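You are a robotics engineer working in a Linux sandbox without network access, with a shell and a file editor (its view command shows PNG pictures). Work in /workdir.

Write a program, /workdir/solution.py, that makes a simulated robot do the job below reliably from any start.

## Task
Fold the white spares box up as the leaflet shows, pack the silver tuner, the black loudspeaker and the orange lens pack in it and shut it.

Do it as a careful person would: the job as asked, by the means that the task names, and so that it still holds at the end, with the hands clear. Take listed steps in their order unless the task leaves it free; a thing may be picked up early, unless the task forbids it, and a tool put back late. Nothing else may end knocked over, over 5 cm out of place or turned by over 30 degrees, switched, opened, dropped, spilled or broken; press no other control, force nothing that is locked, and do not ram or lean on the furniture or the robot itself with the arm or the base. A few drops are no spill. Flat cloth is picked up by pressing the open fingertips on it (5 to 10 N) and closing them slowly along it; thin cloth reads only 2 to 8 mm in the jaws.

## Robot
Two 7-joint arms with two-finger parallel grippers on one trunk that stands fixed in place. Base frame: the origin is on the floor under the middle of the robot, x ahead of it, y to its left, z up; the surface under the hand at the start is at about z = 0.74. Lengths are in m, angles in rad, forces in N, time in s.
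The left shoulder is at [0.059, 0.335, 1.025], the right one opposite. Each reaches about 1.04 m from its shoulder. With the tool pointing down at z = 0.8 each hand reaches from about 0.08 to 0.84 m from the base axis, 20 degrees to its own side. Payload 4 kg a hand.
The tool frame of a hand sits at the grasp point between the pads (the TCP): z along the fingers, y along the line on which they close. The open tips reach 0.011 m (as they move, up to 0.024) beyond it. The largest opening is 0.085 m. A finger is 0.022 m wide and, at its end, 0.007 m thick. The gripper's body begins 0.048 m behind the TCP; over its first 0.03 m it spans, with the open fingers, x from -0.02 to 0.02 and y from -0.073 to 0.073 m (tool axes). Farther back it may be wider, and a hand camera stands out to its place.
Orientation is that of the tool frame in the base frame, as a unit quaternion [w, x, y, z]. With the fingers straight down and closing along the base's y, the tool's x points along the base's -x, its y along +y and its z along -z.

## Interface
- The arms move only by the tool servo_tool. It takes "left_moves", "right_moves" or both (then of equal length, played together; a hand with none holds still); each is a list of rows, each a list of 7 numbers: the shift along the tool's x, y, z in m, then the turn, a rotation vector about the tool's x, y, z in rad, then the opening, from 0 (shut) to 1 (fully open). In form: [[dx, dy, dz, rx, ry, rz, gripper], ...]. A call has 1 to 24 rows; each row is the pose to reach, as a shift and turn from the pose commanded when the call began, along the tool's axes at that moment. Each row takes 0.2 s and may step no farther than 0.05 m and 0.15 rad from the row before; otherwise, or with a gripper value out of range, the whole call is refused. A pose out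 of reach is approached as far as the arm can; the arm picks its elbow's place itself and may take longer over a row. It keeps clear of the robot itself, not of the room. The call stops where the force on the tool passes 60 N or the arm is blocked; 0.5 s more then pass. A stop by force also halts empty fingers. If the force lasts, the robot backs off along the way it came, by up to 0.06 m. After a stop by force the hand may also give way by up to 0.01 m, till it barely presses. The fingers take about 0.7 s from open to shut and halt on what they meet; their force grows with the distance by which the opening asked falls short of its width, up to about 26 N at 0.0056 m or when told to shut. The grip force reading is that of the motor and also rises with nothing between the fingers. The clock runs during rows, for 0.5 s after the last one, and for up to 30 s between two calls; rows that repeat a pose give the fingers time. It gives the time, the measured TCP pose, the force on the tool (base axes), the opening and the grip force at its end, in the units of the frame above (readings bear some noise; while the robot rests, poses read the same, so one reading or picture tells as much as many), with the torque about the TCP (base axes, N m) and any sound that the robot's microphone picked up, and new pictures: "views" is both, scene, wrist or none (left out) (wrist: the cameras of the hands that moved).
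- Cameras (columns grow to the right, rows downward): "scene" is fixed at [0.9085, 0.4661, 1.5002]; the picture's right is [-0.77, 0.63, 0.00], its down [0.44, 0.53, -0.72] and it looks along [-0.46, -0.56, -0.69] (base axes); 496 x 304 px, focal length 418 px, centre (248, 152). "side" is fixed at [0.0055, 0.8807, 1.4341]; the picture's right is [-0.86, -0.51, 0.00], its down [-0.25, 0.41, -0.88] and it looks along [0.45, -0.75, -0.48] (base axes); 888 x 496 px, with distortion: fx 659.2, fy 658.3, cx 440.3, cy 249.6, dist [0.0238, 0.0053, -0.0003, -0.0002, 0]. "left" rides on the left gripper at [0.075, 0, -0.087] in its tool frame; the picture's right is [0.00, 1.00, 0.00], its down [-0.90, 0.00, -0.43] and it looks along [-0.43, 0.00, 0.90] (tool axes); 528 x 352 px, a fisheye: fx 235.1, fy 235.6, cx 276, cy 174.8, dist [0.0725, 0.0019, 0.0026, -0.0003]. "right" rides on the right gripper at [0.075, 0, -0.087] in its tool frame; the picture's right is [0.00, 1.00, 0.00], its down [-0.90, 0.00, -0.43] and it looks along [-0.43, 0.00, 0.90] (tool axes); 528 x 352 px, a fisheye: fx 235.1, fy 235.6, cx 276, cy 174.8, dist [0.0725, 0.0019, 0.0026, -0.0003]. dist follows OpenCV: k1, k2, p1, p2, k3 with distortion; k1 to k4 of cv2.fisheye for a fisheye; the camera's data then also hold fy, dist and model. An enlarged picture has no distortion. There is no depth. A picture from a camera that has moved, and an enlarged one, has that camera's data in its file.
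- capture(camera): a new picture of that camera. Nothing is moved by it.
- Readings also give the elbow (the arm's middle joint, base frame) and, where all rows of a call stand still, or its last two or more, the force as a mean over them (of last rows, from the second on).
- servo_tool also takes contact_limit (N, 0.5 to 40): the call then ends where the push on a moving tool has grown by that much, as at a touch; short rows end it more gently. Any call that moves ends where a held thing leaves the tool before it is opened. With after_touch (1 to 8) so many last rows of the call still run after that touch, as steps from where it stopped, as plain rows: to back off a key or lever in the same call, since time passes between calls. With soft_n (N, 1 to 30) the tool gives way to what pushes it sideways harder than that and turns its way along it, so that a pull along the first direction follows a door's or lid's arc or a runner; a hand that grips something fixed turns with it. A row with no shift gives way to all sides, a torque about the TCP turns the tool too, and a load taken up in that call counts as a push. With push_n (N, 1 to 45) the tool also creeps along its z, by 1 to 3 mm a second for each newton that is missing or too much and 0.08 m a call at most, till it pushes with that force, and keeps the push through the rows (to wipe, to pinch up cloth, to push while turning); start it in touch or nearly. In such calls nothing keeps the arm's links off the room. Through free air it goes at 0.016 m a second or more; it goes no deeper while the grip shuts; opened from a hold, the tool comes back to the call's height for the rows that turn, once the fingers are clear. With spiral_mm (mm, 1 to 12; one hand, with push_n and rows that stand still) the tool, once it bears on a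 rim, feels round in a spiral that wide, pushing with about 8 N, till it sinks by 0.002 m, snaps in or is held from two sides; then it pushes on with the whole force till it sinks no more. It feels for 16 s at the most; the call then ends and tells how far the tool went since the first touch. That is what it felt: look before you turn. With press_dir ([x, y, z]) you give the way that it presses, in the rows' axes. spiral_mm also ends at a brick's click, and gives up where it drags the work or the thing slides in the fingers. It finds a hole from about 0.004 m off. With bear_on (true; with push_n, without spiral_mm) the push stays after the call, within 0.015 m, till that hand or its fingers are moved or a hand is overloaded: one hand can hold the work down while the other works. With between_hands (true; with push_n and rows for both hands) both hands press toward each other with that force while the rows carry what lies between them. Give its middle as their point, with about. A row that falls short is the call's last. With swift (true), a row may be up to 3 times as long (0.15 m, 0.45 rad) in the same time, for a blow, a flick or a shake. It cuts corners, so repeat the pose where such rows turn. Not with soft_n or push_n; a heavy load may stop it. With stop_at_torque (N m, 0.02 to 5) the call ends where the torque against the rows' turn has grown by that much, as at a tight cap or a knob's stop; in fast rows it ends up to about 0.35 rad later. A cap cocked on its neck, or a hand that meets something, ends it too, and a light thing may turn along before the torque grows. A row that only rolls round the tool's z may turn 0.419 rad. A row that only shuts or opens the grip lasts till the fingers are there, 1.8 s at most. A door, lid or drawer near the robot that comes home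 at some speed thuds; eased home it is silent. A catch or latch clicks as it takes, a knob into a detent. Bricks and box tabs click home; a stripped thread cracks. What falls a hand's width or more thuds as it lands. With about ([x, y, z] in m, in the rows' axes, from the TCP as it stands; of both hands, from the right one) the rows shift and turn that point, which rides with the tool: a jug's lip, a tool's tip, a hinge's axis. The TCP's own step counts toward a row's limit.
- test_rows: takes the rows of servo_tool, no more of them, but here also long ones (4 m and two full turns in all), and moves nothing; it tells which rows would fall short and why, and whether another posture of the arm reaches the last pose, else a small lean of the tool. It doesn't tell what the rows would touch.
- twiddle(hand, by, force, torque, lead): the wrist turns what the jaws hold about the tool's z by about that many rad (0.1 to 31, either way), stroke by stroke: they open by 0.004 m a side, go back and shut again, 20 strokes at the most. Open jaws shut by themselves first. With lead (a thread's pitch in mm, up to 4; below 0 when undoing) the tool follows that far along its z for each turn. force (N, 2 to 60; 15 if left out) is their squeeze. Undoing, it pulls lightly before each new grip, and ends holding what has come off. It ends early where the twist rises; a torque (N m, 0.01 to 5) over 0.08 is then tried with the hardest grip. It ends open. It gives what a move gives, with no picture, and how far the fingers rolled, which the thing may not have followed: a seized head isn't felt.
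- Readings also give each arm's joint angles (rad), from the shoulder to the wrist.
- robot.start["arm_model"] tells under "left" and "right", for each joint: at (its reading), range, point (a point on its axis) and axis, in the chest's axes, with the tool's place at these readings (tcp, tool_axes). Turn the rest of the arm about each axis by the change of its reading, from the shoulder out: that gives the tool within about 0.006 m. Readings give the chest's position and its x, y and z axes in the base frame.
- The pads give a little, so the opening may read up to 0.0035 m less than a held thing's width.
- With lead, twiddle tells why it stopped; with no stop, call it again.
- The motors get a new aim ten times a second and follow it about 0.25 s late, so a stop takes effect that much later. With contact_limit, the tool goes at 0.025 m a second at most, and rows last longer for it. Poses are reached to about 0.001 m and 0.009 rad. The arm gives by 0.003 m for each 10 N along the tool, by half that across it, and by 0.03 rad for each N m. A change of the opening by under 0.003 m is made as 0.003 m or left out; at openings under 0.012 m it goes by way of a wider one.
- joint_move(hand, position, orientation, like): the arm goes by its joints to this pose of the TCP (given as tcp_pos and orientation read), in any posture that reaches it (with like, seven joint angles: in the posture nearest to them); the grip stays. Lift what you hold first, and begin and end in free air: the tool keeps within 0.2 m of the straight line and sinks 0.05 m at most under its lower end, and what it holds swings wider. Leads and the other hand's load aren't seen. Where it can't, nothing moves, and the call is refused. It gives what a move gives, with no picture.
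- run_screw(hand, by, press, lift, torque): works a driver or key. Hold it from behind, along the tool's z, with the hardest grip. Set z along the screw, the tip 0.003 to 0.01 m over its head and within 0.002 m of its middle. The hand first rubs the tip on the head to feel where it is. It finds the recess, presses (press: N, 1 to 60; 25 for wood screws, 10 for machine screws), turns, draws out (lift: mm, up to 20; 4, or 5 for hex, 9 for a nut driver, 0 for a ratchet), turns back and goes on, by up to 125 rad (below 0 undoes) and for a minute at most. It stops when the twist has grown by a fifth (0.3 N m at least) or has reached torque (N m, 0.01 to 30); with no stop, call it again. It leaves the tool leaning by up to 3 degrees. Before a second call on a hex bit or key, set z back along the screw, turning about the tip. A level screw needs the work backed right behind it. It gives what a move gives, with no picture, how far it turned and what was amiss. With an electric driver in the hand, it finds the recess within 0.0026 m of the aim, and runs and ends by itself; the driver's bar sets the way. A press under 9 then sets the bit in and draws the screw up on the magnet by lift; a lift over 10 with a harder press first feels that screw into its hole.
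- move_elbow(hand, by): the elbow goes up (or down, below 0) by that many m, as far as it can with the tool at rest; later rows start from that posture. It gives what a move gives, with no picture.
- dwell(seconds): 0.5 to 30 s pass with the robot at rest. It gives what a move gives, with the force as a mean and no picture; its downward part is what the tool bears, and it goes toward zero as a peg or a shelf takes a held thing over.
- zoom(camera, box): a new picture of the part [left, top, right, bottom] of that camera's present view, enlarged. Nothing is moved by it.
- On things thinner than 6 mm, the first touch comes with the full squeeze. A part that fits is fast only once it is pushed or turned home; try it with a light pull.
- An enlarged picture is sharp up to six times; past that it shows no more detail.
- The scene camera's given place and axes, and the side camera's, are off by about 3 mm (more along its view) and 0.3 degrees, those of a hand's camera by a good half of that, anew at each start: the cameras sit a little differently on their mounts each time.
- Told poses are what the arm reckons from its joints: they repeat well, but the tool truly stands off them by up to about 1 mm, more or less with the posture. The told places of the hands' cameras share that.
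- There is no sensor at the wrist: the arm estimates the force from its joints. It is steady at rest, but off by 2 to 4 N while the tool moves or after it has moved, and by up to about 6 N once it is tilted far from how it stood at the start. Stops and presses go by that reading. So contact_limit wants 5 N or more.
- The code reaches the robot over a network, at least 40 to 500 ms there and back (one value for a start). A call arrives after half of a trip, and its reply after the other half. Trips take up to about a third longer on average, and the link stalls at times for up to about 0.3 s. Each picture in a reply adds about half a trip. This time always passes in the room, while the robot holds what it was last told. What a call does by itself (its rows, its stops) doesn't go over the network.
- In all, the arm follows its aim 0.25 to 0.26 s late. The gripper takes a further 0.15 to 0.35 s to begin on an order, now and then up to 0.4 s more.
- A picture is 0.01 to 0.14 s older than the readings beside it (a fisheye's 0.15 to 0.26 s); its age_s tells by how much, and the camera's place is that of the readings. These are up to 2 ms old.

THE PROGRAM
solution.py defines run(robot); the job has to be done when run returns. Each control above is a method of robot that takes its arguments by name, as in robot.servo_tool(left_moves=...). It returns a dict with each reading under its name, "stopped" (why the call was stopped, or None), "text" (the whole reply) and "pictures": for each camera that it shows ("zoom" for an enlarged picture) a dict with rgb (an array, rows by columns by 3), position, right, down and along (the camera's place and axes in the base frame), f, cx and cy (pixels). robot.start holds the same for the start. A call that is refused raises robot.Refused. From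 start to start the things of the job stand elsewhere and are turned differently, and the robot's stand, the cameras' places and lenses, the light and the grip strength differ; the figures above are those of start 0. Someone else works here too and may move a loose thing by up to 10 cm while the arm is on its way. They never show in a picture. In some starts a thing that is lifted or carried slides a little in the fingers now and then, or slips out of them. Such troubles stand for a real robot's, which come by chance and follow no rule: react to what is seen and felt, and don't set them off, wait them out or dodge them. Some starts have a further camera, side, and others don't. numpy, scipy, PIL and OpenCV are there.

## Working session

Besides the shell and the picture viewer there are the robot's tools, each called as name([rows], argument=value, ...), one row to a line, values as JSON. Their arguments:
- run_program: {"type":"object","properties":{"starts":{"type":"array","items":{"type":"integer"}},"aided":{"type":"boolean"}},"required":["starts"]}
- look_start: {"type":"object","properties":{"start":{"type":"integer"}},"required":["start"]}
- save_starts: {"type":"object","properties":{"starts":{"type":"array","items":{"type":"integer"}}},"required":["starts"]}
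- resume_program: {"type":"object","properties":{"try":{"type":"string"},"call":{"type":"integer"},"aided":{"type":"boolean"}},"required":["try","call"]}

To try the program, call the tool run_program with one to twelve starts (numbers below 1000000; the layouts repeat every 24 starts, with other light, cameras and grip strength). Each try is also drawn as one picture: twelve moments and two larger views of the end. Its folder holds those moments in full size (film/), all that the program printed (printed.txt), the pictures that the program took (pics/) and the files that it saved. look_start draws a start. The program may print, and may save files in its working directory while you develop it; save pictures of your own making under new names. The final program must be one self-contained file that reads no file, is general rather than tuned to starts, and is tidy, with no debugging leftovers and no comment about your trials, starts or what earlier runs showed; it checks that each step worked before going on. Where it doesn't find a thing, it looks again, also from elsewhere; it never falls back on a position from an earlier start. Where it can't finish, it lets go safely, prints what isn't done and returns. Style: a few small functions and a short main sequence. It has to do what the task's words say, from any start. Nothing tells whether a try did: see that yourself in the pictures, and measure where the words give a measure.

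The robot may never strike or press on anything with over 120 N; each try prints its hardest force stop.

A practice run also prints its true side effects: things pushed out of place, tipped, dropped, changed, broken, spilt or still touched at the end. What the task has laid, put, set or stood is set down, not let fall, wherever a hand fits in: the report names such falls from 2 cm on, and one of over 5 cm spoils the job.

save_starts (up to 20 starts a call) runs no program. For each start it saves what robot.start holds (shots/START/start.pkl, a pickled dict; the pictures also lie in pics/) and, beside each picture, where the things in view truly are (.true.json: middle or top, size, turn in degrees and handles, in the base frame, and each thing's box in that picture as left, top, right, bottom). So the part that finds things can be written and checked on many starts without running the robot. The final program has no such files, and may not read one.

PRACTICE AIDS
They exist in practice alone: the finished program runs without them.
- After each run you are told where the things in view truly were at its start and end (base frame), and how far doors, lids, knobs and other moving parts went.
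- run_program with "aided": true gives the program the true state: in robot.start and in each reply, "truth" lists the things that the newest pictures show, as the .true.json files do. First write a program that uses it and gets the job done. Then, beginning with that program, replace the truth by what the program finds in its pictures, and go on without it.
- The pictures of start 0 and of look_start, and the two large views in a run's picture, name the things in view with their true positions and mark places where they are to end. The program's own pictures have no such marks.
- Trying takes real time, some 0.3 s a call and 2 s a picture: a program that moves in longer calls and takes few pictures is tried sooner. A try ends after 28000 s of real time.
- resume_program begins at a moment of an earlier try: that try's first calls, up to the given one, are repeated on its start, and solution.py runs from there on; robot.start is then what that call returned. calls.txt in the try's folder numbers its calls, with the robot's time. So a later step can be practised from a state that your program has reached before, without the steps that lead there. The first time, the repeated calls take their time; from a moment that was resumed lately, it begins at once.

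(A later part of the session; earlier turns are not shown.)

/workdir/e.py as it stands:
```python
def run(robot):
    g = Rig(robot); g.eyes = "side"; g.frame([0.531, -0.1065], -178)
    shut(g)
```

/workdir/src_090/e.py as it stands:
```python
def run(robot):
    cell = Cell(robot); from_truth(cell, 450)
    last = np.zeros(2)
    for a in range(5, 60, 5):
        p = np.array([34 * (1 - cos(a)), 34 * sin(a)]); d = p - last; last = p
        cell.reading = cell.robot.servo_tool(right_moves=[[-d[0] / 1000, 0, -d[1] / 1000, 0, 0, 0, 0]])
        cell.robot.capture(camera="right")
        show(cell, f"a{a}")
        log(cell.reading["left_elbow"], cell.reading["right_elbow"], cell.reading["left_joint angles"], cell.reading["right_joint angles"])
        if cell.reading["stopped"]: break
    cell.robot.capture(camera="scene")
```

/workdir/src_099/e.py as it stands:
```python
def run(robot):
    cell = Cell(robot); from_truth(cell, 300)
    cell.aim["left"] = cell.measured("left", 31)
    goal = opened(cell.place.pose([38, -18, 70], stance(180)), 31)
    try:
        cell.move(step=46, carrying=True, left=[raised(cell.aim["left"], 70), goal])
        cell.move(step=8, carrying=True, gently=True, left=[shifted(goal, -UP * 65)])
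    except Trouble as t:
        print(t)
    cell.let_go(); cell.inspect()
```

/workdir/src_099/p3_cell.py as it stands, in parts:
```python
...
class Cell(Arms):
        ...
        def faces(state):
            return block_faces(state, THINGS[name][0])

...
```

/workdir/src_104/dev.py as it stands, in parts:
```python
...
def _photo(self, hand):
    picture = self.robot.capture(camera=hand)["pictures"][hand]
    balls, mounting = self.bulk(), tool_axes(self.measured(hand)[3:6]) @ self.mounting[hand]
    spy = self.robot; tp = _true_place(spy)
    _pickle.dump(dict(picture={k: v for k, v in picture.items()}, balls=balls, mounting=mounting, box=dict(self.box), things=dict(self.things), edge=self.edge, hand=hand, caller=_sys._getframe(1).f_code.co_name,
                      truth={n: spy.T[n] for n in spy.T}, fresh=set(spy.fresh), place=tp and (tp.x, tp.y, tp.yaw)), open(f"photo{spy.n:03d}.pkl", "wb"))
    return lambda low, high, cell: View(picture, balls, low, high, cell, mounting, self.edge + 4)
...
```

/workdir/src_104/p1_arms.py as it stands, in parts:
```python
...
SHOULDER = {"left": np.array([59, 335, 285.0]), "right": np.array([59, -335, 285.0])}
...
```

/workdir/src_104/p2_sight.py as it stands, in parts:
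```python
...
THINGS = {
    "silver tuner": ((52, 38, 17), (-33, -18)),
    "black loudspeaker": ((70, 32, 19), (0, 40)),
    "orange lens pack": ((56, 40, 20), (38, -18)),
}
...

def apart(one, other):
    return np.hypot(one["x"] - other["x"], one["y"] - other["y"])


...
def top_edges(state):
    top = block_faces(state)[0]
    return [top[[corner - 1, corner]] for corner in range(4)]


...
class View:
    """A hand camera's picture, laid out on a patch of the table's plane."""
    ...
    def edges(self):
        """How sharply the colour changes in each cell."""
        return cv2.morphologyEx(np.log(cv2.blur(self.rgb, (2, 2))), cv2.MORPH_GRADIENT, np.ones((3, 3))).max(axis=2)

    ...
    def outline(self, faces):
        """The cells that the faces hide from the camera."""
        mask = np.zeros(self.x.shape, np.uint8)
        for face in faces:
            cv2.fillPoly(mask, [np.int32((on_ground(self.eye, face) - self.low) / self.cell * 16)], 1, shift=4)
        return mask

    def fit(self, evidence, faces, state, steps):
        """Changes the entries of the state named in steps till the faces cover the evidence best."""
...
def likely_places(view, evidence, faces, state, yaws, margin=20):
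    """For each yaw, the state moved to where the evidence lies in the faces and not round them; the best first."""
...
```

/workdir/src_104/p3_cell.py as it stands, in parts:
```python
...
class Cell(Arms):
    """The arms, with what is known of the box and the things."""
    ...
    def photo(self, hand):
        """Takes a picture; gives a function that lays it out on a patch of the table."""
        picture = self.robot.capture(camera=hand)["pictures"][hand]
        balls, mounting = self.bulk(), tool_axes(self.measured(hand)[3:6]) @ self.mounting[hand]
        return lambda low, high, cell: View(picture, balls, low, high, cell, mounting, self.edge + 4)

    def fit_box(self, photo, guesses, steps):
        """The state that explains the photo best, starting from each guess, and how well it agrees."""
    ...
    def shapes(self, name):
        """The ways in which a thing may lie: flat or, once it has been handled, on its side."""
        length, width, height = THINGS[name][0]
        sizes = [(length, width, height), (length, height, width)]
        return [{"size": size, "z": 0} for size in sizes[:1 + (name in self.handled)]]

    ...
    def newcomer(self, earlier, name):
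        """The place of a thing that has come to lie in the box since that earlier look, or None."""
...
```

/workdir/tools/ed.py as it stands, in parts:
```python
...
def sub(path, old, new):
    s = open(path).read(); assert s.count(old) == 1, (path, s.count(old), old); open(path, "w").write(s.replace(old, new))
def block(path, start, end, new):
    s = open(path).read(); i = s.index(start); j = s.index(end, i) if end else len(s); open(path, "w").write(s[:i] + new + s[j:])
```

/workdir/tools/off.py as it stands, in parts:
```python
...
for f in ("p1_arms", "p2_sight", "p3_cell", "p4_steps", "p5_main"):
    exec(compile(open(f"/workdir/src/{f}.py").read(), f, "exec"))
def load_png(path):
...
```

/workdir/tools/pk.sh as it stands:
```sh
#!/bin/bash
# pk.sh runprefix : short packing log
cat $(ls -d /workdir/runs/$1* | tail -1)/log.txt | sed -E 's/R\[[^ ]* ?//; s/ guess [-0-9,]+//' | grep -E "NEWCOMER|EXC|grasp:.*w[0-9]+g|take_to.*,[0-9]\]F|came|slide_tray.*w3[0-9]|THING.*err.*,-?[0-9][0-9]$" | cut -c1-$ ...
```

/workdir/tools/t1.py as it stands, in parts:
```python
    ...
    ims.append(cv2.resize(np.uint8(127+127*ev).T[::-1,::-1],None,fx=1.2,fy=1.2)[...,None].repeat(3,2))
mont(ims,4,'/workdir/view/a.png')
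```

View /workdir/runs/105_start46/film.png

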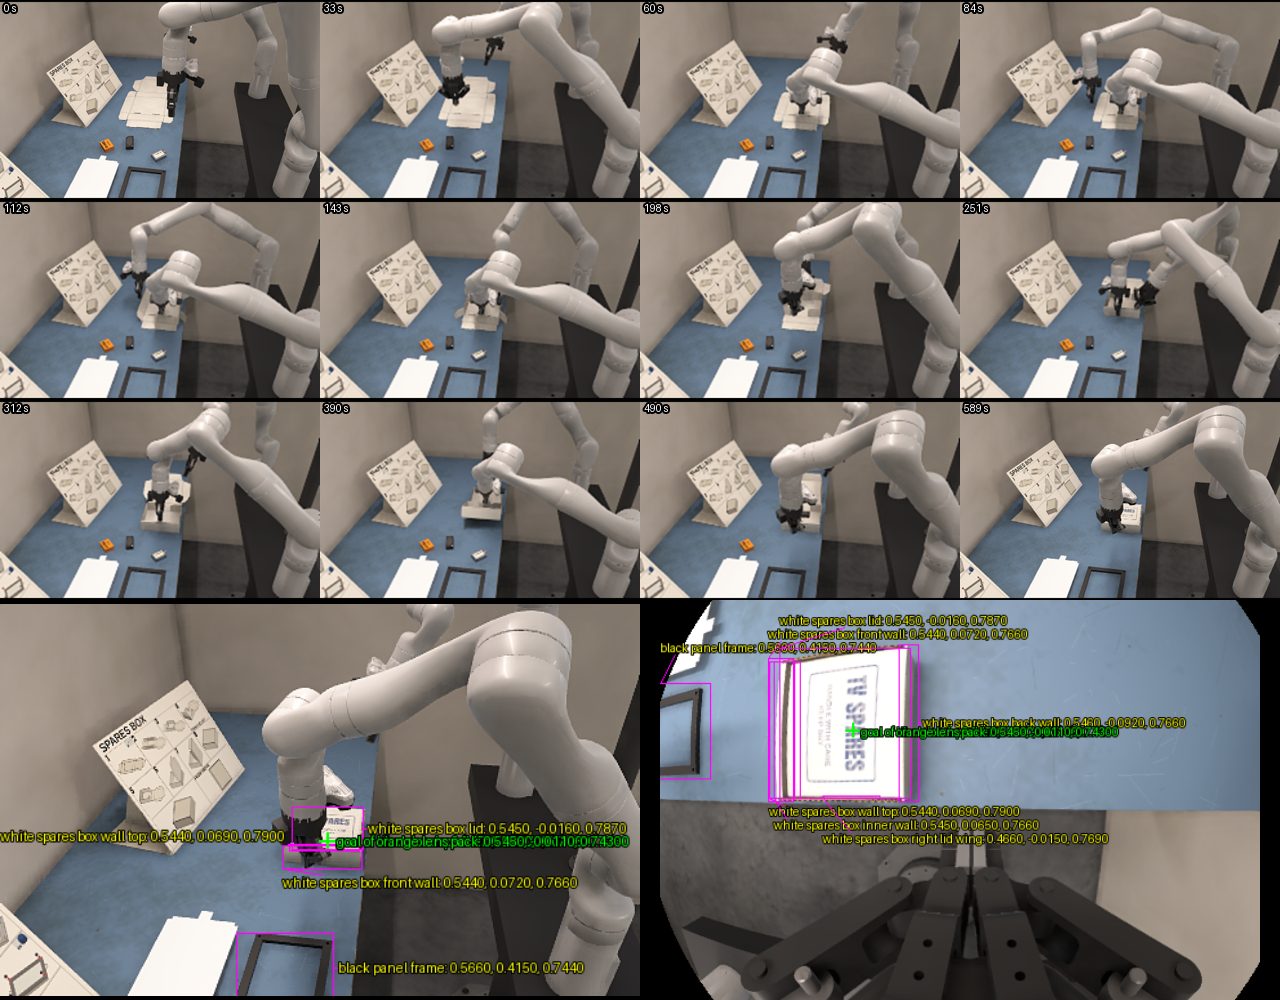

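```bash
cd /workdir; for r in 105_start38 105_start42; do echo == $r; grep -E "raise_front|roll_front|FIT inspect.*IW|heard|>" runs/$r/log.txt | sed -E 's/ box\[[^ ]*//' | cut -c1-150 | head -52; done
```

```text
== 105_start38
[99] 198s raise_front:833: L[-15,-206,15]F[-1,1,2]w0 R[-15,30,5]F[0,0,32]w0 
[100] 200s raise_front:834: L[-16,-197,0]F[3,-15,7]w0 R[-15,30,5]F[-1,0,32]w0 
[101] 203s raise_front:835: L[-17,-172,43]F[1,-8,11]w0 R[-15,30,5]F[0,1,32]w0 IW=46 WT=18 
[102] 207s raise_front:836: L[-15,-196,7]F[-1,1,0]w0 R[-15,30,5]F[1,1,33]w0 IW=20 WT=6 
[103] 211s raise_front:839: L[-15,-77,57]F[-1,-2,3]w54 R[-15,30,5]F[0,1,32]w0 IW=36 NFE=109 WT=17 FW=92 FFE=98 
[104] 213s roll_front:856: L[-15,-67,51]F[0,-2,6]w48 R[-15,30,5]F[0,1,32]w0 IW=50 WT=23 
   > stopped in row 4 (left hand): the held thing left the tool; the commanded pose is now the measured one
[106] 217s roll_front:856: L[-15,-65,43]F[1,0,15]w48g5 R[-15,30,5]F[-2,4,32]w0 IW=73 NFE=105 FS=80 
   > stopped in row 2 (left hand): the held thing left the tool; the commanded pose is now the measured one
[108] 220s roll_front:856: L[-15,-67,32]F[-3,1,7]w39 R[-15,30,5]F[-3,4,32]w0 IW=105 NFE=91 FS=83 FFE=92 
[109] 221s roll_front:856: L[-14,-68,26]F[1,-1,9]w31g8 R[-15,30,5]F[-3,4,31]w0 IW=113 NFE=90 FW=89 FFE=90 
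[110] 223s roll_front:856: L[-14,-65,15]F[-4,4,2]w36g16 R[-15,30,5]F[-2,4,32]w0 IW=120 WT=18 
[111] 224s roll_front:856: L[-15,-66,11]F[0,0,5]w35g4 R[-15,30,5]F[-3,4,32]w0 FS=85 
[112] 226s roll_front:856: L[-15,-67,3]F[0,-1,4]w35 R[-15,30,5]F[-3,4,32]w0 
[113] 228s roll_front:856: L[-14,-66,1]F[-2,3,-2]w45g20 R[-15,30,5]F[-2,3,32]w0 IW=108 WT=14 FW=85 
[114] 229s roll_front:856: L[-14,-66,1]F[-2,6,-6]w45g20 R[-15,30,5]F[-1,1,32]w0 
[115] 230s roll_front:856: L[-13,-67,3]F[-3,9,-10]w45g19 R[-15,30,5]F[0,0,33]w0 
[116] 231s roll_front:856: L[-13,-68,4]F[-1,11,-10]w45g20 R[-15,30,5]F[0,-3,34]w0 
[117] 232s roll_front:856: L[-12,-69,3]F[-2,12,-10]w46g20 R[-15,30,5]F[1,-5,33]w0 
[118] 234s roll_front:858: L[-12,-69,3]F[-3,14,-7]w46g19 R[-15,30,5]F[1,-7,34]w0 
[119] 236s roll_front:860: L[-15,-79,6]F[1,0,1]w46g19 R[62,-77,61]F[0,-2,-1]w0 NS=86 IW=110 
[120] 238s roll_front:862: L[-15,-80,4]F[-1,-1,-6]w46g19 R[62,-79,55]F[4,0,15]w0 
[121] 240s roll_front:862: L[-15,-80,4]F[-3,-1,-8]w46g19 R[61,-79,55]F[7,2,28]w0 
[122] 241s roll_front:862: L[-15,-80,3]F[-4,-2,-10]w46g19 R[61,-80,54]F[10,5,40]w0 
[123] 243s roll_front:866: L[-15,-79,7]F[-1,0,0]w85 R[63,-77,34]F[0,-2,1]w0 NS=89 IW=122 FS=89 
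[124] 245s roll_front:867: L[-15,-78,9]F[-1,0,1]w85 R[95,9,89]F[-1,-2,0]w0 IW=86 NFE=88 WT=11 FW=68 FS=85 
[127] FIT inspect:544 q0.68 at 544.1,-123.7,178.1 err -2.2,-2.1,1.3 FW 39(52) WT 4(10) IW 96(72) 
[132] 266s raise_front:838: L[-14,-163,5]F[-1,1,2]w0 R[-14,29,5]F[0,-1,32]w0 
[133] 270s raise_front:839: L[-14,-75,53]F[-2,-1,2]w53 R[-14,29,5]F[0,-1,31]w0 IW=78 FW=72 
[134] 271s roll_front:856: L[-15,-71,51]F[5,-9,14]w53g16 R[-14,29,5]F[0,-1,31]w0 IW=86 WT=1 FW=75 
[135] 274s roll_front:856: L[-15,-71,35]F[2,-9,5]w48g9 R[-14,29,5]F[0,-1,31]w0 IW=106 WT=7 FW=70 
[136] 275s roll_front:856: L[-15,-70,29]F[-1,-4,6]w44g18 R[-14,29,5]F[0,-1,31]w0 IW=112 WT=9 FW=74 FS=90 
[137] 276s roll_front:856: L[-15,-69,25]F[1,-3,5]w43g20 R[-14,29,5]F[0,-1,31]w0 IW=116 NFE=90 WT=5 FFE=92 
[138] 278s roll_front:856: L[-15,-67,19]F[-1,-2,8]w40g19 R[-14,29,5]F[0,-1,31]w0 NS=91 IW=123 FW=83 FS=92 
   > stopped in row 3 (left hand): the held thing left the tool; the commanded pose is now the measured one
[140] 281s roll_front:856: L[-16,-67,9]F[1,-2,1]w35g4 R[-14,29,5]F[1,0,31]w0 IW=125 WT=14 FW=87 FS=89 FFE=89 
[141] 282s roll_front:856: L[-16,-67,7]F[1,-6,4]w35g4 R[-14,29,5]F[1,1,31]w0 FW=89 FS=87 
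[142] 284s roll_front:856: L[-16,-67,7]F[-2,0,-1]w35g11 R[-14,29,5]F[1,1,31]w0 
[143] 286s roll_front:856: L[-15,-70,7]F[-2,0,-5]w29g10 R[-14,29,5]F[1,0,31]w0 IW=132 WT=16 
[144] 287s roll_front:856: L[-15,-72,7]F[-3,2,-8]w26g11 R[-14,29,5]F[1,0,32]w0 WT=23 FW=90 
[145] 289s roll_front:856: L[-15,-74,9]F[-3,3,-7]w22g10 R[-14,29,6]F[2,-1,32]w0 IW=130 WT=32 
[146] 290s roll_front:856: L[-14,-76,9]F[-2,3,-6]w18g10 R[-14,29,6]F[2,-1,32]w0 IW=128 WT=41 FS=88 
[147] 292s roll_front:858: L[-15,-80,8]F[1,1,-7]w11g9 R[-14,29,5]F[1,-1,31]w0 IW=122 WT=56 
[148] 295s roll_front:860: L[-16,-80,10]F[0,1,1]w10g5 R[62,-79,61]F[1,-4,-1]w0 IW=120 WT=59 
[149] 297s roll_front:862: L[-16,-80,7]F[-2,0,-6]w11g7 R[62,-80,55]F[4,-2,15]w0 
[150] 298s roll_front:862: L[-16,-80,7]F[-2,1,-7]w11g7 R[62,-79,53]F[7,0,26]w0 IW=103 WT=78 
   > heard: click, click
[151] 300s roll_front:862: L[-16,-80,7]F[-3,0,-8]w11g6 R[61,-79,53]F[10,2,38]w0 IW=97 WT=84 
[152] 301s roll_front:866: L[-15,-77,13]F[-1,0,0]w85 R[61,-82,52]F[8,0,35]w0 BW=-2 IW=90 WT=90 
[153] 303s roll_front:867: L[-16,-77,13]F[-1,0,0]w85 R[94,9,89]F[-1,-2,0]w0 BW=-0 
[156] FIT inspect:544 q0.64 at 546.8,-122.3,179.1 err -1.8,-1.6,0.9 FW 89(89) WT 64(89) IW 81(90) 
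   > stopped in row 9 (left hand): the force on the tool changed by as much as was asked; the commanded pose now lies on the row's line, as far along 
== 105_start42
   > stopped in row 3 (right hand): the held thing left the tool; the commanded pose is now the measured one
   > stopped in row 3 (left hand): the force on the tool passed its limit at 60 N (the readings are from after the stop); the commanded pose is now th
[100] 183s raise_front:833: L[-15,-207,13]F[0,4,1]w0 R[-14,30,5]F[0,1,30]w0 
[101] 185s raise_front:834: L[-16,-197,-1]F[2,-10,8]w0 R[-14,30,5]F[0,1,29]w0 
[102] 188s raise_front:835: L[-17,-175,41]F[2,-9,6]w0 R[-14,30,5]F[-1,1,30]w0 IW=36 WT=22 
[103] 192s raise_front:836: L[-15,-198,4]F[0,1,0]w0 R[-14,30,5]F[0,2,30]w0 IW=14 WT=7 
[104] 196s raise_front:839: L[-15,-79,55]F[-1,0,2]w54 R[-14,30,5]F[0,3,29]w0 NFE=107 IW=26 FW=94 WT=19 FFE=119 
[105] 197s roll_front:856: L[-14,-67,49]F[1,1,7]w48 R[-14,30,5]F[0,3,29]w0 NFE=108 IW=33 WT=37 FS=81 
[106] 199s roll_front:856: L[-14,-64,47]F[1,1,16]w46g6 R[-14,30,5]F[0,3,29]w0 NFE=110 IW=36 WT=44 FFE=115 
[107] 201s roll_front:856: L[-15,-65,46]F[8,-4,25]w40g15 R[-14,30,5]F[-1,3,28]w0 NS=82 IW=43 
[108] 203s roll_front:856: L[-15,-65,46]F[10,-2,32]w38g33 R[-14,30,5]F[-1,3,28]w0 IW=50 WT=42 FS=83 
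[109] 204s roll_front:856: L[-15,-64,43]F[10,-5,38]w40g34 R[-14,30,5]F[-1,3,28]w0 IW=60 WT=36 FFE=113 
[110] 206s roll_front:856: L[-19,-73,21]F[2,-9,19]w38g18 R[-14,30,5]F[0,4,28]w0 NFE=91 IW=65 FW=89 FFE=103 
[111] 208s roll_front:856: L[-19,-73,14]F[1,-8,19]w40g16 R[-14,30,5]F[0,3,28]w0 NFE=94 IW=70 FW=91 WT=40 FFE=93 
[112] 209s roll_front:856: L[-19,-73,14]F[0,-5,14]w40g16 R[-14,30,5]F[0,4,28]w0 
[113] 210s roll_front:856: L[-19,-73,13]F[-4,1,9]w39g15 R[-14,30,5]F[0,4,29]w0 
[114] 211s roll_front:856: L[-19,-75,13]F[-6,2,6]w39g14 R[-14,30,5]F[0,4,29]w0 NFE=92 IW=73 FW=89 FFE=91 
[115] 212s roll_front:856: L[-19,-78,13]F[-5,1,3]w39g13 R[-14,30,5]F[0,4,29]w0 NFE=89 IW=76 FW=87 
[116] 212s roll_front:856: L[-19,-78,13]F[-5,3,4]w38g12 R[-14,30,5]F[1,4,29]w0 
[117] 214s roll_front:858: L[-19,-78,13]F[-5,4,7]w38g12 R[-14,30,5]F[1,3,29]w0 
[118] 216s roll_front:860: L[-17,-79,13]F[-1,2,10]w38g11 R[63,-77,62]F[-1,1,1]w0 NS=83 IW=78 
[119] 218s roll_front:862: L[-17,-80,13]F[-1,1,9]w38g11 R[63,-78,57]F[3,4,18]w0 
[120] 219s roll_front:862: L[-17,-82,13]F[-1,-1,9]w38g11 R[63,-79,56]F[6,5,30]w0 WT=44 FS=84 
[121] 220s roll_front:862: L[-18,-84,12]F[-1,-3,9]w39g13 R[62,-81,56]F[9,5,42]w0 IW=74 WT=49 FFE=89 
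[122] 222s roll_front:866: L[-15,-80,10]F[-2,1,2]w85 R[62,-83,51]F[5,2,32]w0 NS=90 BW=-2 IW=47 WT=96 FS=90 
[123] 224s roll_front:867: L[-15,-80,10]F[0,1,1]w85 R[94,10,90]F[-1,2,0]w0 NS=82 BW=-0 NFE=87 IW=45 FW=58 WT=54 FS=87 
[126] FIT inspect:544 q0.69 at 560.1,-142.8,178.5 err 2.2,-1.5,-0.1 FW 54(53) WT 46(50) IW 54(45) 
[131] 242s raise_front:838: L[-15,-166,5]F[-1,0,1]w0 R[-14,30,5]F[1,1,30]w0 
[132] 246s raise_front:839: L[-15,-78,54]F[0,1,0]w52 R[-14,30,5]F[1,0,30]w0 FW=68 
[133] 247s roll_front:856: L[-15,-69,46]F[1,0,3]w46 R[-14,30,5]F[1,0,30]w0 NFE=90 FW=82 
[134] 249s roll_front:856: L[-15,-68,35]F[0,4,3]w42 R[-14,30,5]F[1,0,30]w0 NS=85 IW=53 FW=84 WT=58 
[135] 250s roll_front:856: L[-14,-69,27]F[-1,3,2]w37 R[-14,30,5]F[1,0,30]w0 NS=87 IW=64 FW=86 WT=66 
[136] 251s roll_front:856: L[-15,-72,23]F[0,2,3]w26 R[-14,30,5]F[1,0,30]w0 IW=75 FW=88 WT=73 
[137] 252s roll_front:856: L[-15,-71,16]F[-2,4,2]w30 R[-14,30,5]F[1,0,30]w0 IW=70 WT=80 
[138] 253s roll_front:856: L[-14,-68,8]F[1,4,2]w34 R[-14,30,5]F[1,0,30]w0 NS=88 IW=68 
[139] 254s roll_front:856: L[-15,-68,3]F[2,2,4]w34 R[-14,30,5]F[1,0,30]w0 
[140] 255s roll_front:856: L[-15,-71,3]F[1,1,1]w28g4 R[-14,30,5]F[1,0,30]w0 IW=80 WT=78 
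[141] 257s roll_front:856: L[-14,-75,5]F[1,0,-3]w21 R[-14,30,5]F[1,0,30]w0 IW=88 FW=90 
[142] 258s roll_front:856: L[-14,-76,7]F[1,2,-4]w21 R[-14,30,5]F[1,0,30]w0 
[143] 259s roll_front:856: L[-15,-77,9]F[2,2,0]w17g6 R[-14,30,5]F[1,0,30]w0 IW=100 WT=71 FFE=91 
[144] 260s roll_front:856: L[-15,-80,10]F[2,3,-2]w13g6 R[-14,30,5]F[1,0,30]w0 IW=110 WT=69 
[145] 261s roll_front:858: L[-15,-81,9]F[1,5,1]w12g17 R[-14,30,5]F[1,0,30]w0 WT=70 
[146] 264s roll_front:860: L[-17,-82,10]F[0,2,2]w12g17 R[63,-77,62]F[0,1,1]w0 
[147] 266s roll_front:862: L[-17,-82,9]F[-2,3,2]w12g18 R[63,-77,54]F[4,2,13]w0 IW=108 WT=72 
[148] 267s roll_front:862: L[-17,-82,9]F[-3,3,2]w12g19 R[63,-77,54]F[7,5,26]w0 IW=106 WT=74 
   > heard: click, click
[149] 268s roll_front:862: L[-17,-83,8]F[-4,4,0]w12g19 R[63,-77,53]F[9,8,39]w0 IW=100 WT=81 
[150] 270s roll_front:866: L[-15,-80,10]F[2,0,-1]w85 R[62,-81,52]F[8,3,34]w0 BW=-2 IW=88 WT=91 FS=89 
[151] 271s roll_front:867: L[-15,-80,10]F[2,1,-1]w85 R[95,10,91]F[0,1,-1]w0 BW=-0 
[154] FIT inspect:544 q0.60 at 561.7,-141.3,178.6 err 1.3,-1.9,0.3 FW 90(89) WT 88(91) IW 90(88) 
```

```bash
cd /workdir; for d in runs/09[0-9]_* runs/10[0-5]_*; do [ -f $d/log.txt ] || continue; n=$(grep -cE "FIT inspect.* IW " $d/log.txt); [ $n -gt 0 ] && echo "$(basename $d) rolls=$n $(grep -E 'FIT inspect.* NFE [0-9]' $d/log.txt | grep -E 'NFE [0-9]+.* FFE [0-9]+.* NS' | tail -1 | sed -E 's/.*(NS .*)/\1/') $(grep -E 'FIT inspect.* IW ' $d/log.txt | sed -E 's/.*(FW .*)/\1|/' | tr -d '\n')"; done
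```

```text
090_start16 rolls=1 NS 82(85) FS 82  FW 87(89) WT 39(95) IW 39(84) |
090_start17 rolls=1 NS 80(85) FS 78  FW 88(89) WT 53(92) IW 45(87) |
090_start19 rolls=1 NS 81(84) FS 80  FW 86(89) WT 88(91) IW 90(88) |
090_start6 rolls=6 NS 81(84) FS 85  FW 46(52) WT 52(30) IW 58(71) |FW 46(52) WT 48(32) IW 63(72) |FW 50(52) WT 34(33) IW 75(72) |FW 66(91) WT 88(58) IW 90(121) |FW 66(91) WT 88(58) IW 90(121) |FW 66(91) WT 88(59) IW 90(121) |
092_start10 rolls=1 NS 83(84) FS 82  FW 87(89) WT 88(92) IW 90(87) |
092_start23 rolls=1 NS 61(85) FS 84  FW 87(89) WT 44(90) IW 33(90) |
092_start5 rolls=4 NS 84(83) FS 84  FW 46(52) WT 41(31) IW 72(73) |FW 46(52) WT 40(33) IW 72(73) |FW 46(52) WT 38(33) IW 74(73) |FW 47(52) WT 38(33) IW 73(73) |
092_start6 rolls=4 NS 85(84) FS 85  FW 42(52) WT 56(32) IW 57(71) |FW 43(52) WT 49(33) IW 66(72) |FW 50(52) WT 30(33) IW 78(72) |FW 47(52) WT 30(33) IW 81(73) |
095_start10 rolls=1 NS 82(84) FS 83  FW 87(89) WT 32(89) IW 45(90) |
095_start23 rolls=1 NS 73(85) FS 85  FW 87(90) WT 56(95) IW 45(84) |
095_start5 rolls=1 NS 85(84) FS 84  FW 87(89) WT 56(89) IW 45(90) |
097_start26 rolls=1 NS 83(84) FS 82(83)  FW 88(89) WT 88(90) IW 90(89) |
097_start27 rolls=1 NS 84(85) FS 83(84)  FW 88(89) WT 44(94) IW 33(86) |
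097_start30 rolls=1 NS 86(84) FS 78(80)  FW 88(89) WT 88(86) IW 90(93) |
097_start36 rolls=1 NS 82(83) FS 84(82)  FW 88(89) WT 44(90) IW 33(89) |
100_start28 rolls=1 NS 84(86) FS 82(83)  FW 88(89) WT 38(94) IW 33(85) |
100_start31 rolls=1 NS 84(85) FS 83(84)  FW 87(89) WT 88(89) IW 90(90) |
100_start32 rolls=1 NS 84(85) FS 81(83)  FW 87(89) WT 38(91) IW 33(88) |
100_start33 rolls=1 NS 84(85) FS 86  FW 88(90) WT 68(95) IW 45(84) |
100_start35 rolls=1 NS 84(84) FS 84  FW 87(89) WT 50(90) IW 45(89) |
100_start37 rolls=1 NS 83(84) FS 80(81)  FW 87(89) WT 56(90) IW 45(89) |
105_start38 rolls=2 NS 82(84) FS 76  FW 39(52) WT 4(10) IW 96(72) |FW 89(89) WT 64(89) IW 81(90) |
105_start39 rolls=1 NS 83(84) FS 81(82)  FW 88(89) WT 59(86) IW 45(93) |
105_start42 rolls=2 NS 76(78) FS 86  FW 54(53) WT 46(50) IW 54(45) |FW 90(89) WT 88(91) IW 90(88) |
105_start44 rolls=2 NS 79(81) FS 79  FW 40(52) WT 56(48) IW 52(46) |FW 86(89) WT 57(92) IW 59(87) |
105_start45 rolls=1 NS 82(83) FS 80(82)  FW 86(89) WT 44(90) IW 33(90) |
105_start46 rolls=1 NS 83(86) FS 83  FW 88(89) WT 88(94) IW 90(85) |
```

```bash
cd /workdir; cat src/e.py; ls -d runs/10[1-4]*; sh tools/pk.sh 104 140 | head -70; ls runs/104*/*.pkl | tr '\n' ' ' | sed 's#runs/[^/]*/##g'
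```

```text
DROPS = [(0, -45), (0, -80), (10, -72), None, (15, -105), None]
_take_to = take_to
def take_to(cell, goal):
    inbox = cell.place.local(goal[:3])[1] > -100
    d = DROPS.pop(0) if DROPS and inbox else None
    if d is None: return _take_to(cell, goal)
    at = np.array([*cell.place.world([*d, 70]), *goal[3:]])
    cell.move(left=[raised(cell.aim["left"], 70), at]); cell.move(left=[opened(at, 60)] * 3); cell.move(left=[opened(at, 6)] * 2)
    raise Trouble("test drop")
def _after_new(c, tag, s, earlier, name):
    t = c.robot.T.get(name); log("NEWCOMER", name, s and np.round(c.place.local([s["x"], s["y"], 0])), s and s["yaw"], "true", np.round(c.place.local(np.array(t["centre"]) * 1000 - TABLE)), t["yaw"], t.get("tilt"))
_wrap(Cell, "newcomer", _after_new)
def run(robot):
    cell = Cell(robot); from_truth(cell, 350); cell.box.update({"front wall": 90, "wall top": 88, "inner wall": 90, **both("side", 89), **both("front ear", 90)})
    cell.inspect(); pack(cell)
runs/101_start31
runs/102_start28
runs/103_start28
runs/104_start28
[16] 440s grasp:974: L[18,-165,4]F[0,-1,-1]w32g25 box[0,3,1]y0t0 
NEWCOMER black loudspeaker [  1. -46.   0.] 176 true [  1. -45.  12.] -4.0 0
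[26] 469s grasp:974: L[2,-46,7]F[0,1,-2]w70g26 box[0,2,1]y0t0 
[29] 476s take_to:984: L[50,-165,4]F[0,-1,3]w70g26 box[0,2,1]y0t0 
[44] 514s grasp:974: L[-63,-172,4]F[1,1,0]w40g26 box[0,2,1]y0t0 
NEWCOMER orange lens pack None None true [ -1. -93.  20.] 0.0 90
[58] 552s slide_tray:698: L[2,-78,75]F[-1,1,-1]w35 box[0,2,1]y0t0 
[62] 558s slide_tray:704: L[-6,-3,25]F[0,0,-1]w35 box[-9,75,1]y0t0 
[75] 585s grasp:974: L[-172,-315,4]F[1,-1,-1]w38g26 box[0,1,1]y0t0 
NEWCOMER silver tuner [ -1. -64.   0.] 4 true [  6. -51.  22.] -167.0 90
[84] 611s grasp:974: L[1,-64,8]F[0,-1,1]w26g26 box[-5,6,1]y4t0 
NEWCOMER silver tuner [  1. -73.   0.] 4 true [  9. -62.  22.] -176.0 90
[102] 654s grasp:974: L[47,-246,4]F[-1,0,-1]w32g26 box[0,1,1]y0t0 
NEWCOMER black loudspeaker None None true [  17. -103.    9.] 0.0 0
[114] 689s slide_tray:698: L[1,-78,76]F[0,2,0]w35 box[1,2,1]y0t0 
[132] 732s grasp:974: L[2,-234,5]F[-2,0,0]w20g26 box[0,3,1]y0t0 
[135] 739s take_to:984: L[40,-18,8]F[2,-3,4]w20g26 box[0,3,1]y0t0 
[149] 774s grasp:974: L[15,-164,5]F[1,0,-2]w32g26 box[1,3,1]y0t0 
[152] 782s take_to:984: L[1,41,8]F[0,-1,4]w32g26 box[1,3,1]y0t0 
photo005.pkl photo009.pkl photo012.pkl photo013.pkl photo022.pkl photo028.pkl photo034.pkl photo038.pkl photo040.pkl photo041.pkl photo050.pkl photo054.pkl photo056.pkl photo059.pkl photo065.pkl photo069.pkl photo071.pkl photo072.pkl photo081.pkl photo086.pkl photo092.pkl photo096.pkl photo098.pkl photo099.pkl photo108.pkl photo112.pkl photo115.pkl photo121.pkl photo125.pkl photo128.pkl photo129.pkl photo134.pkl photo139.pkl photo143.pkl photo145.pkl photo146.pkl photo151.pkl photo156.pkl 
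```

```bash
cd /workdir; cat tools/t15.py | head -30; cat > tools/t16.py <<'EOF'
# t16.py run old new name : newcomer offline
import sys, pickle, numpy as np, cv2
src = "".join(open(f"/workdir/src/{f}.py").read() for f in ("p1_arms", "p2_sight", "p3_cell"))
exec(src)
def load(run, n):
    d = pickle.load(open(f"/workdir/runs/{run}/photo{n:03d}.pkl", "rb"))
    return d, (lambda low, high, cell: View(d["picture"], d["balls"], low, high, cell, d["mounting"], d["edge"] + 4))
run, a, b, name = sys.argv[1], int(sys.argv[2]), int(sys.argv[3]), sys.argv[4]
name = next(n for n in THINGS if name in n)
c = Cell.__new__(Cell); c.handled = {name}
looks = []
for n in (a, b):
    d, ph = load(run, n); c.box = d["box"]; c.edge = d["edge"]
    st, q = c.fit_box(ph, [c.box], {"x": 4, "y": 4, "yaw": 2}); looks.append((ph, st)); print(n, d["caller"], round(q, 2), round(st["x"]), round(st["y"]), round(st["yaw"]))
c.box, c.look, c.holder = looks[1][1], looks[1], None
old, new = (photo((box["x"] - 110, box["y"] - 110), (box["x"] + 109.5, box["y"] + 109.5), 1) for photo, box in looks)
fresh = np.clip((new.edges() - cv2.dilate(old.edges(), np.ones((7, 7)))) / 0.2 - 0.2, 0, 1)
t = d["truth"][name]; print("true", np.round(np.array(t["centre"]) * 1000), t["yaw"], t.get("tilt"))
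ims = [np.uint8(np.clip(v.rgb[..., ::-1], 0, 255)).copy() for v in (old, new)] + [np.uint8(fresh * 255)[..., None].repeat(3, 2)]
for shape, col in zip(c.shapes(name), ((0, 0, 255), (0, 255, 0))):
    g = likely_places(new, fresh, top_edges, {**shape, "z": 3}, range(0, 180, 4), 0)[0]
    s, v = new.fit(fresh, top_edges, g, {"x": 3, "y": 3}); m = new.outline(top_edges(s)) > 0
    print(shape["size"], round(s["x"]), round(s["y"]), s["yaw"], round(v), round(float(fresh[m].mean()), 2))
    im = ims[2].copy(); im[m] = col; ims.append(im)
s = c.newcomer(looks[0], name); print("newcomer", s)
cv2.imwrite("/workdir/view/a.png", cv2.resize(np.hstack([i.transpose(1, 0, 2)[::-1, ::-1] for i in ims]), None, fx=1.4, fy=1.4))
EOF
python3 tools/t16.py 104_start28 65 81 tuner
```

```text
"""trace spot(): run/photoNNN:name"""
import sys; sys.path.insert(0, "/workdir/tools")
from off import *
T=[]
old=View.shows
def shows(v,colour,faces):
    r=old(v,colour,faces); o=v.outline(faces)>0; body=o&v.seen; own=v.coloured(colour)>0; _,P=cv2.connectedComponents(np.uint8(own))
    print("   ",r,"at",faces[0].mean(0).round(),f"seen {body.sum()/o.sum():.2f} agr {v.agreement(v.solid(),faces):.2f}",[round(float((v.coloured(n)[body]>0).mean()),2) for n in LEAST_SHARE],f"patch {np.isin(P,P[body&own]).sum()/o.sum():.2f}")
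    T.append(cv2.resize(tile(v,[v.coloured(colour)],faces),None,fx=.7,fy=.7)); return r
View.shows=shows
for p,name in [a.split(":") for a in sys.argv[1:]]:
    name=[n for n in THINGS if name in n][0]
    d,c,ph = load(f"/workdir/runs/{p}.pkl"); print(p,d["truth"][name]["centre"]); c.spot(ph,name)
sheet(T,3)
65 inspect 0.64 512 -89 180
81 inspect 0.62 512 -88 180
true [506. -37. 762.] -167.0 90
(52, 38, 17) 513 -23 4 102 0.52
(52, 17, 38) 510 -25 12 48 0.31
newcomer {'size': (52, 38, 17), 'z': 3, 'x': 512.5625, 'y': -23.392745971679688, 'yaw': 4}
```

View /workdir/view/a.png

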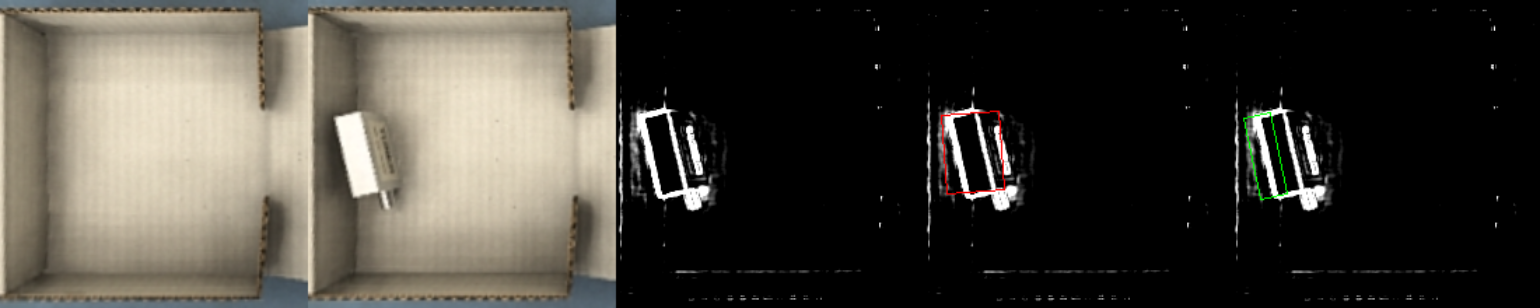

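```bash
cd /workdir; cat tools/ed.py; python3 - <<'EOF'
import sys; sys.path.insert(0, "tools")
from ed import *
block(V, "def likely_places", None, '''def likely_places(view, evidence, faces, state, yaws, margin=20):
    """For each yaw, the state moved to where the evidence lies in the faces and not round them; the best first."""
    found, evidence, middle = [], np.float32(evidence), np.array([view.x.mean(), view.y.mean()], float)
    for yaw in yaws:
        shape = faces({**state, **spot_at(middle), "yaw": yaw})
        mask = view.outline(shape)
        rim = cv2.dilate(mask, np.ones((int(2 * margin / view.cell) | 1,) * 2, np.uint8))
        scores = cv2.filter2D(evidence, -1, np.float32(2.0 * mask - rim), borderType=cv2.BORDER_CONSTANT)
        best = np.unravel_index(np.argmax(scores), scores.shape)
        shift = ([view.x[best], view.y[best]] - middle) * (1 - np.vstack(shape)[:, 2].mean() / view.eye[2])
        found.append((scores[best], {**state, **spot_at(middle + shift), "yaw": yaw}))
    return [state for _, state in sorted(found, key=lambda pair: -pair[0])]


''') if False else None
EOF
grep -n 'dict(zip("xy"' src/p*.py
```

```text
A, V, C, S, M, D = ["/workdir/src/" + n for n in ("p1_arms.py", "p2_sight.py", "p3_cell.py", "p4_steps.py", "p5_main.py", "dev.py")]
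def sub(path, old, new):
    s = open(path).read(); assert s.count(old) == 1, (path, s.count(old), old); open(path, "w").write(s.replace(old, new))
def block(path, start, end, new):
    s = open(path).read(); i = s.index(start); j = s.index(end, i) if end else len(s); open(path, "w").write(s[:i] + new + s[j:])
src/p3_cell.py:121:        guesses = [dict(zip("xy", view.low + middle * view.cell))
src/p4_steps.py:324:        return min([90] + [apart(thing, dict(zip("xy", spot))) for other, thing in cell.things.items() if other != name])
src/p5_main.py:107:        name = min(cell.things, key=lambda name: (failures[name], apart(cell.things[name], dict(zip("xy", SHOULDER["left"])))))
```

```bash
cd /workdir; python3 - <<'EOF'
import sys; sys.path.insert(0, "tools")
from ed import *
block(V, "def likely_places", None, '''def likely_places(view, evidence, faces, state, yaws, margin=20):
    """For each yaw, the state moved to where the evidence lies in the faces and not round them; the best first."""
    found, evidence, middle = [], np.float32(evidence), np.array([view.x.mean(), view.y.mean()], float)
    for yaw in yaws:
        shape = faces({**state, **located(middle), "yaw": yaw})
        mask = view.outline(shape)
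        rim = cv2.dilate(mask, np.ones((int(2 * margin / view.cell) | 1,) * 2, np.uint8))
        scores = cv2.filter2D(evidence, -1, np.float32(2.0 * mask - rim), borderType=cv2.BORDER_CONSTANT)
        best = np.unravel_index(np.argmax(scores), scores.shape)
        shift = ([view.x[best], view.y[best]] - middle) * (1 - np.vstack(shape)[:, 2].mean() / view.eye[2])
        found.append((scores[best], {**state, **located(middle + shift), "yaw": yaw}))
    return [state for _, state in sorted(found, key=lambda pair: -pair[0])]


''')
sub(V, '''def apart(one, other):''', '''def located(point):
    return {"x": float(point[0]), "y": float(point[1])}


def apart(one, other):''')
sub(C, 'dict(zip("xy", view.low + middle * view.cell))', 'located(view.low + middle * view.cell)')
sub(S, 'dict(zip("xy", spot))', 'located(spot)')
sub(M, 'dict(zip("xy", SHOULDER["left"]))', 'located(SHOULDER["left"])')
EOF
for a in "65 81 tuner" "65 92 tuner" "5 22 speaker" "34 50 lens" "92 108 speaker"; do python3 tools/t16.py 104_start28 $a | tail -4; done; python3 tools/t16.py 104_start28 65 81 tuner >/dev/null
```

```text
true [506. -37. 762.] -167.0 90
(52, 38, 17) 513 -24 4 98 0.51
(52, 17, 38) 512 -33 12 155 0.99
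newcomer {'size': (52, 17, 38), 'z': 3, 'x': 511.9362562189055, 'y': -33.488206170684656, 'yaw': 12}
true [504. -32. 762.] -176.0 90
(52, 38, 17) 510 -19 4 142 0.74
(52, 17, 38) 511 -29 4 154 0.98
newcomer {'size': (52, 17, 38), 'z': 3, 'x': 511.4518362900716, 'y': -29.027044135389616, 'yaw': 4}
true [502.  30. 752.] -4.0 0
(70, 32, 19) 502 27 176 147 0.67
(70, 19, 32) 501 15 176 102 0.51
newcomer {'size': (70, 32, 19), 'z': 3, 'x': 502.15950439146803, 'y': 27.335312539391417, 'yaw': 176}
true [504.  78. 760.] 0.0 90
(56, 40, 20) 571 -5 0 11 0.06
(56, 20, 40) 582 -20 88 10 0.06
newcomer None
true [494.   9. 749.] 0.0 0
(70, 32, 19) 598 -84 96 13 0.06
(70, 19, 32) 598 -50 92 10 0.05
newcomer None
```

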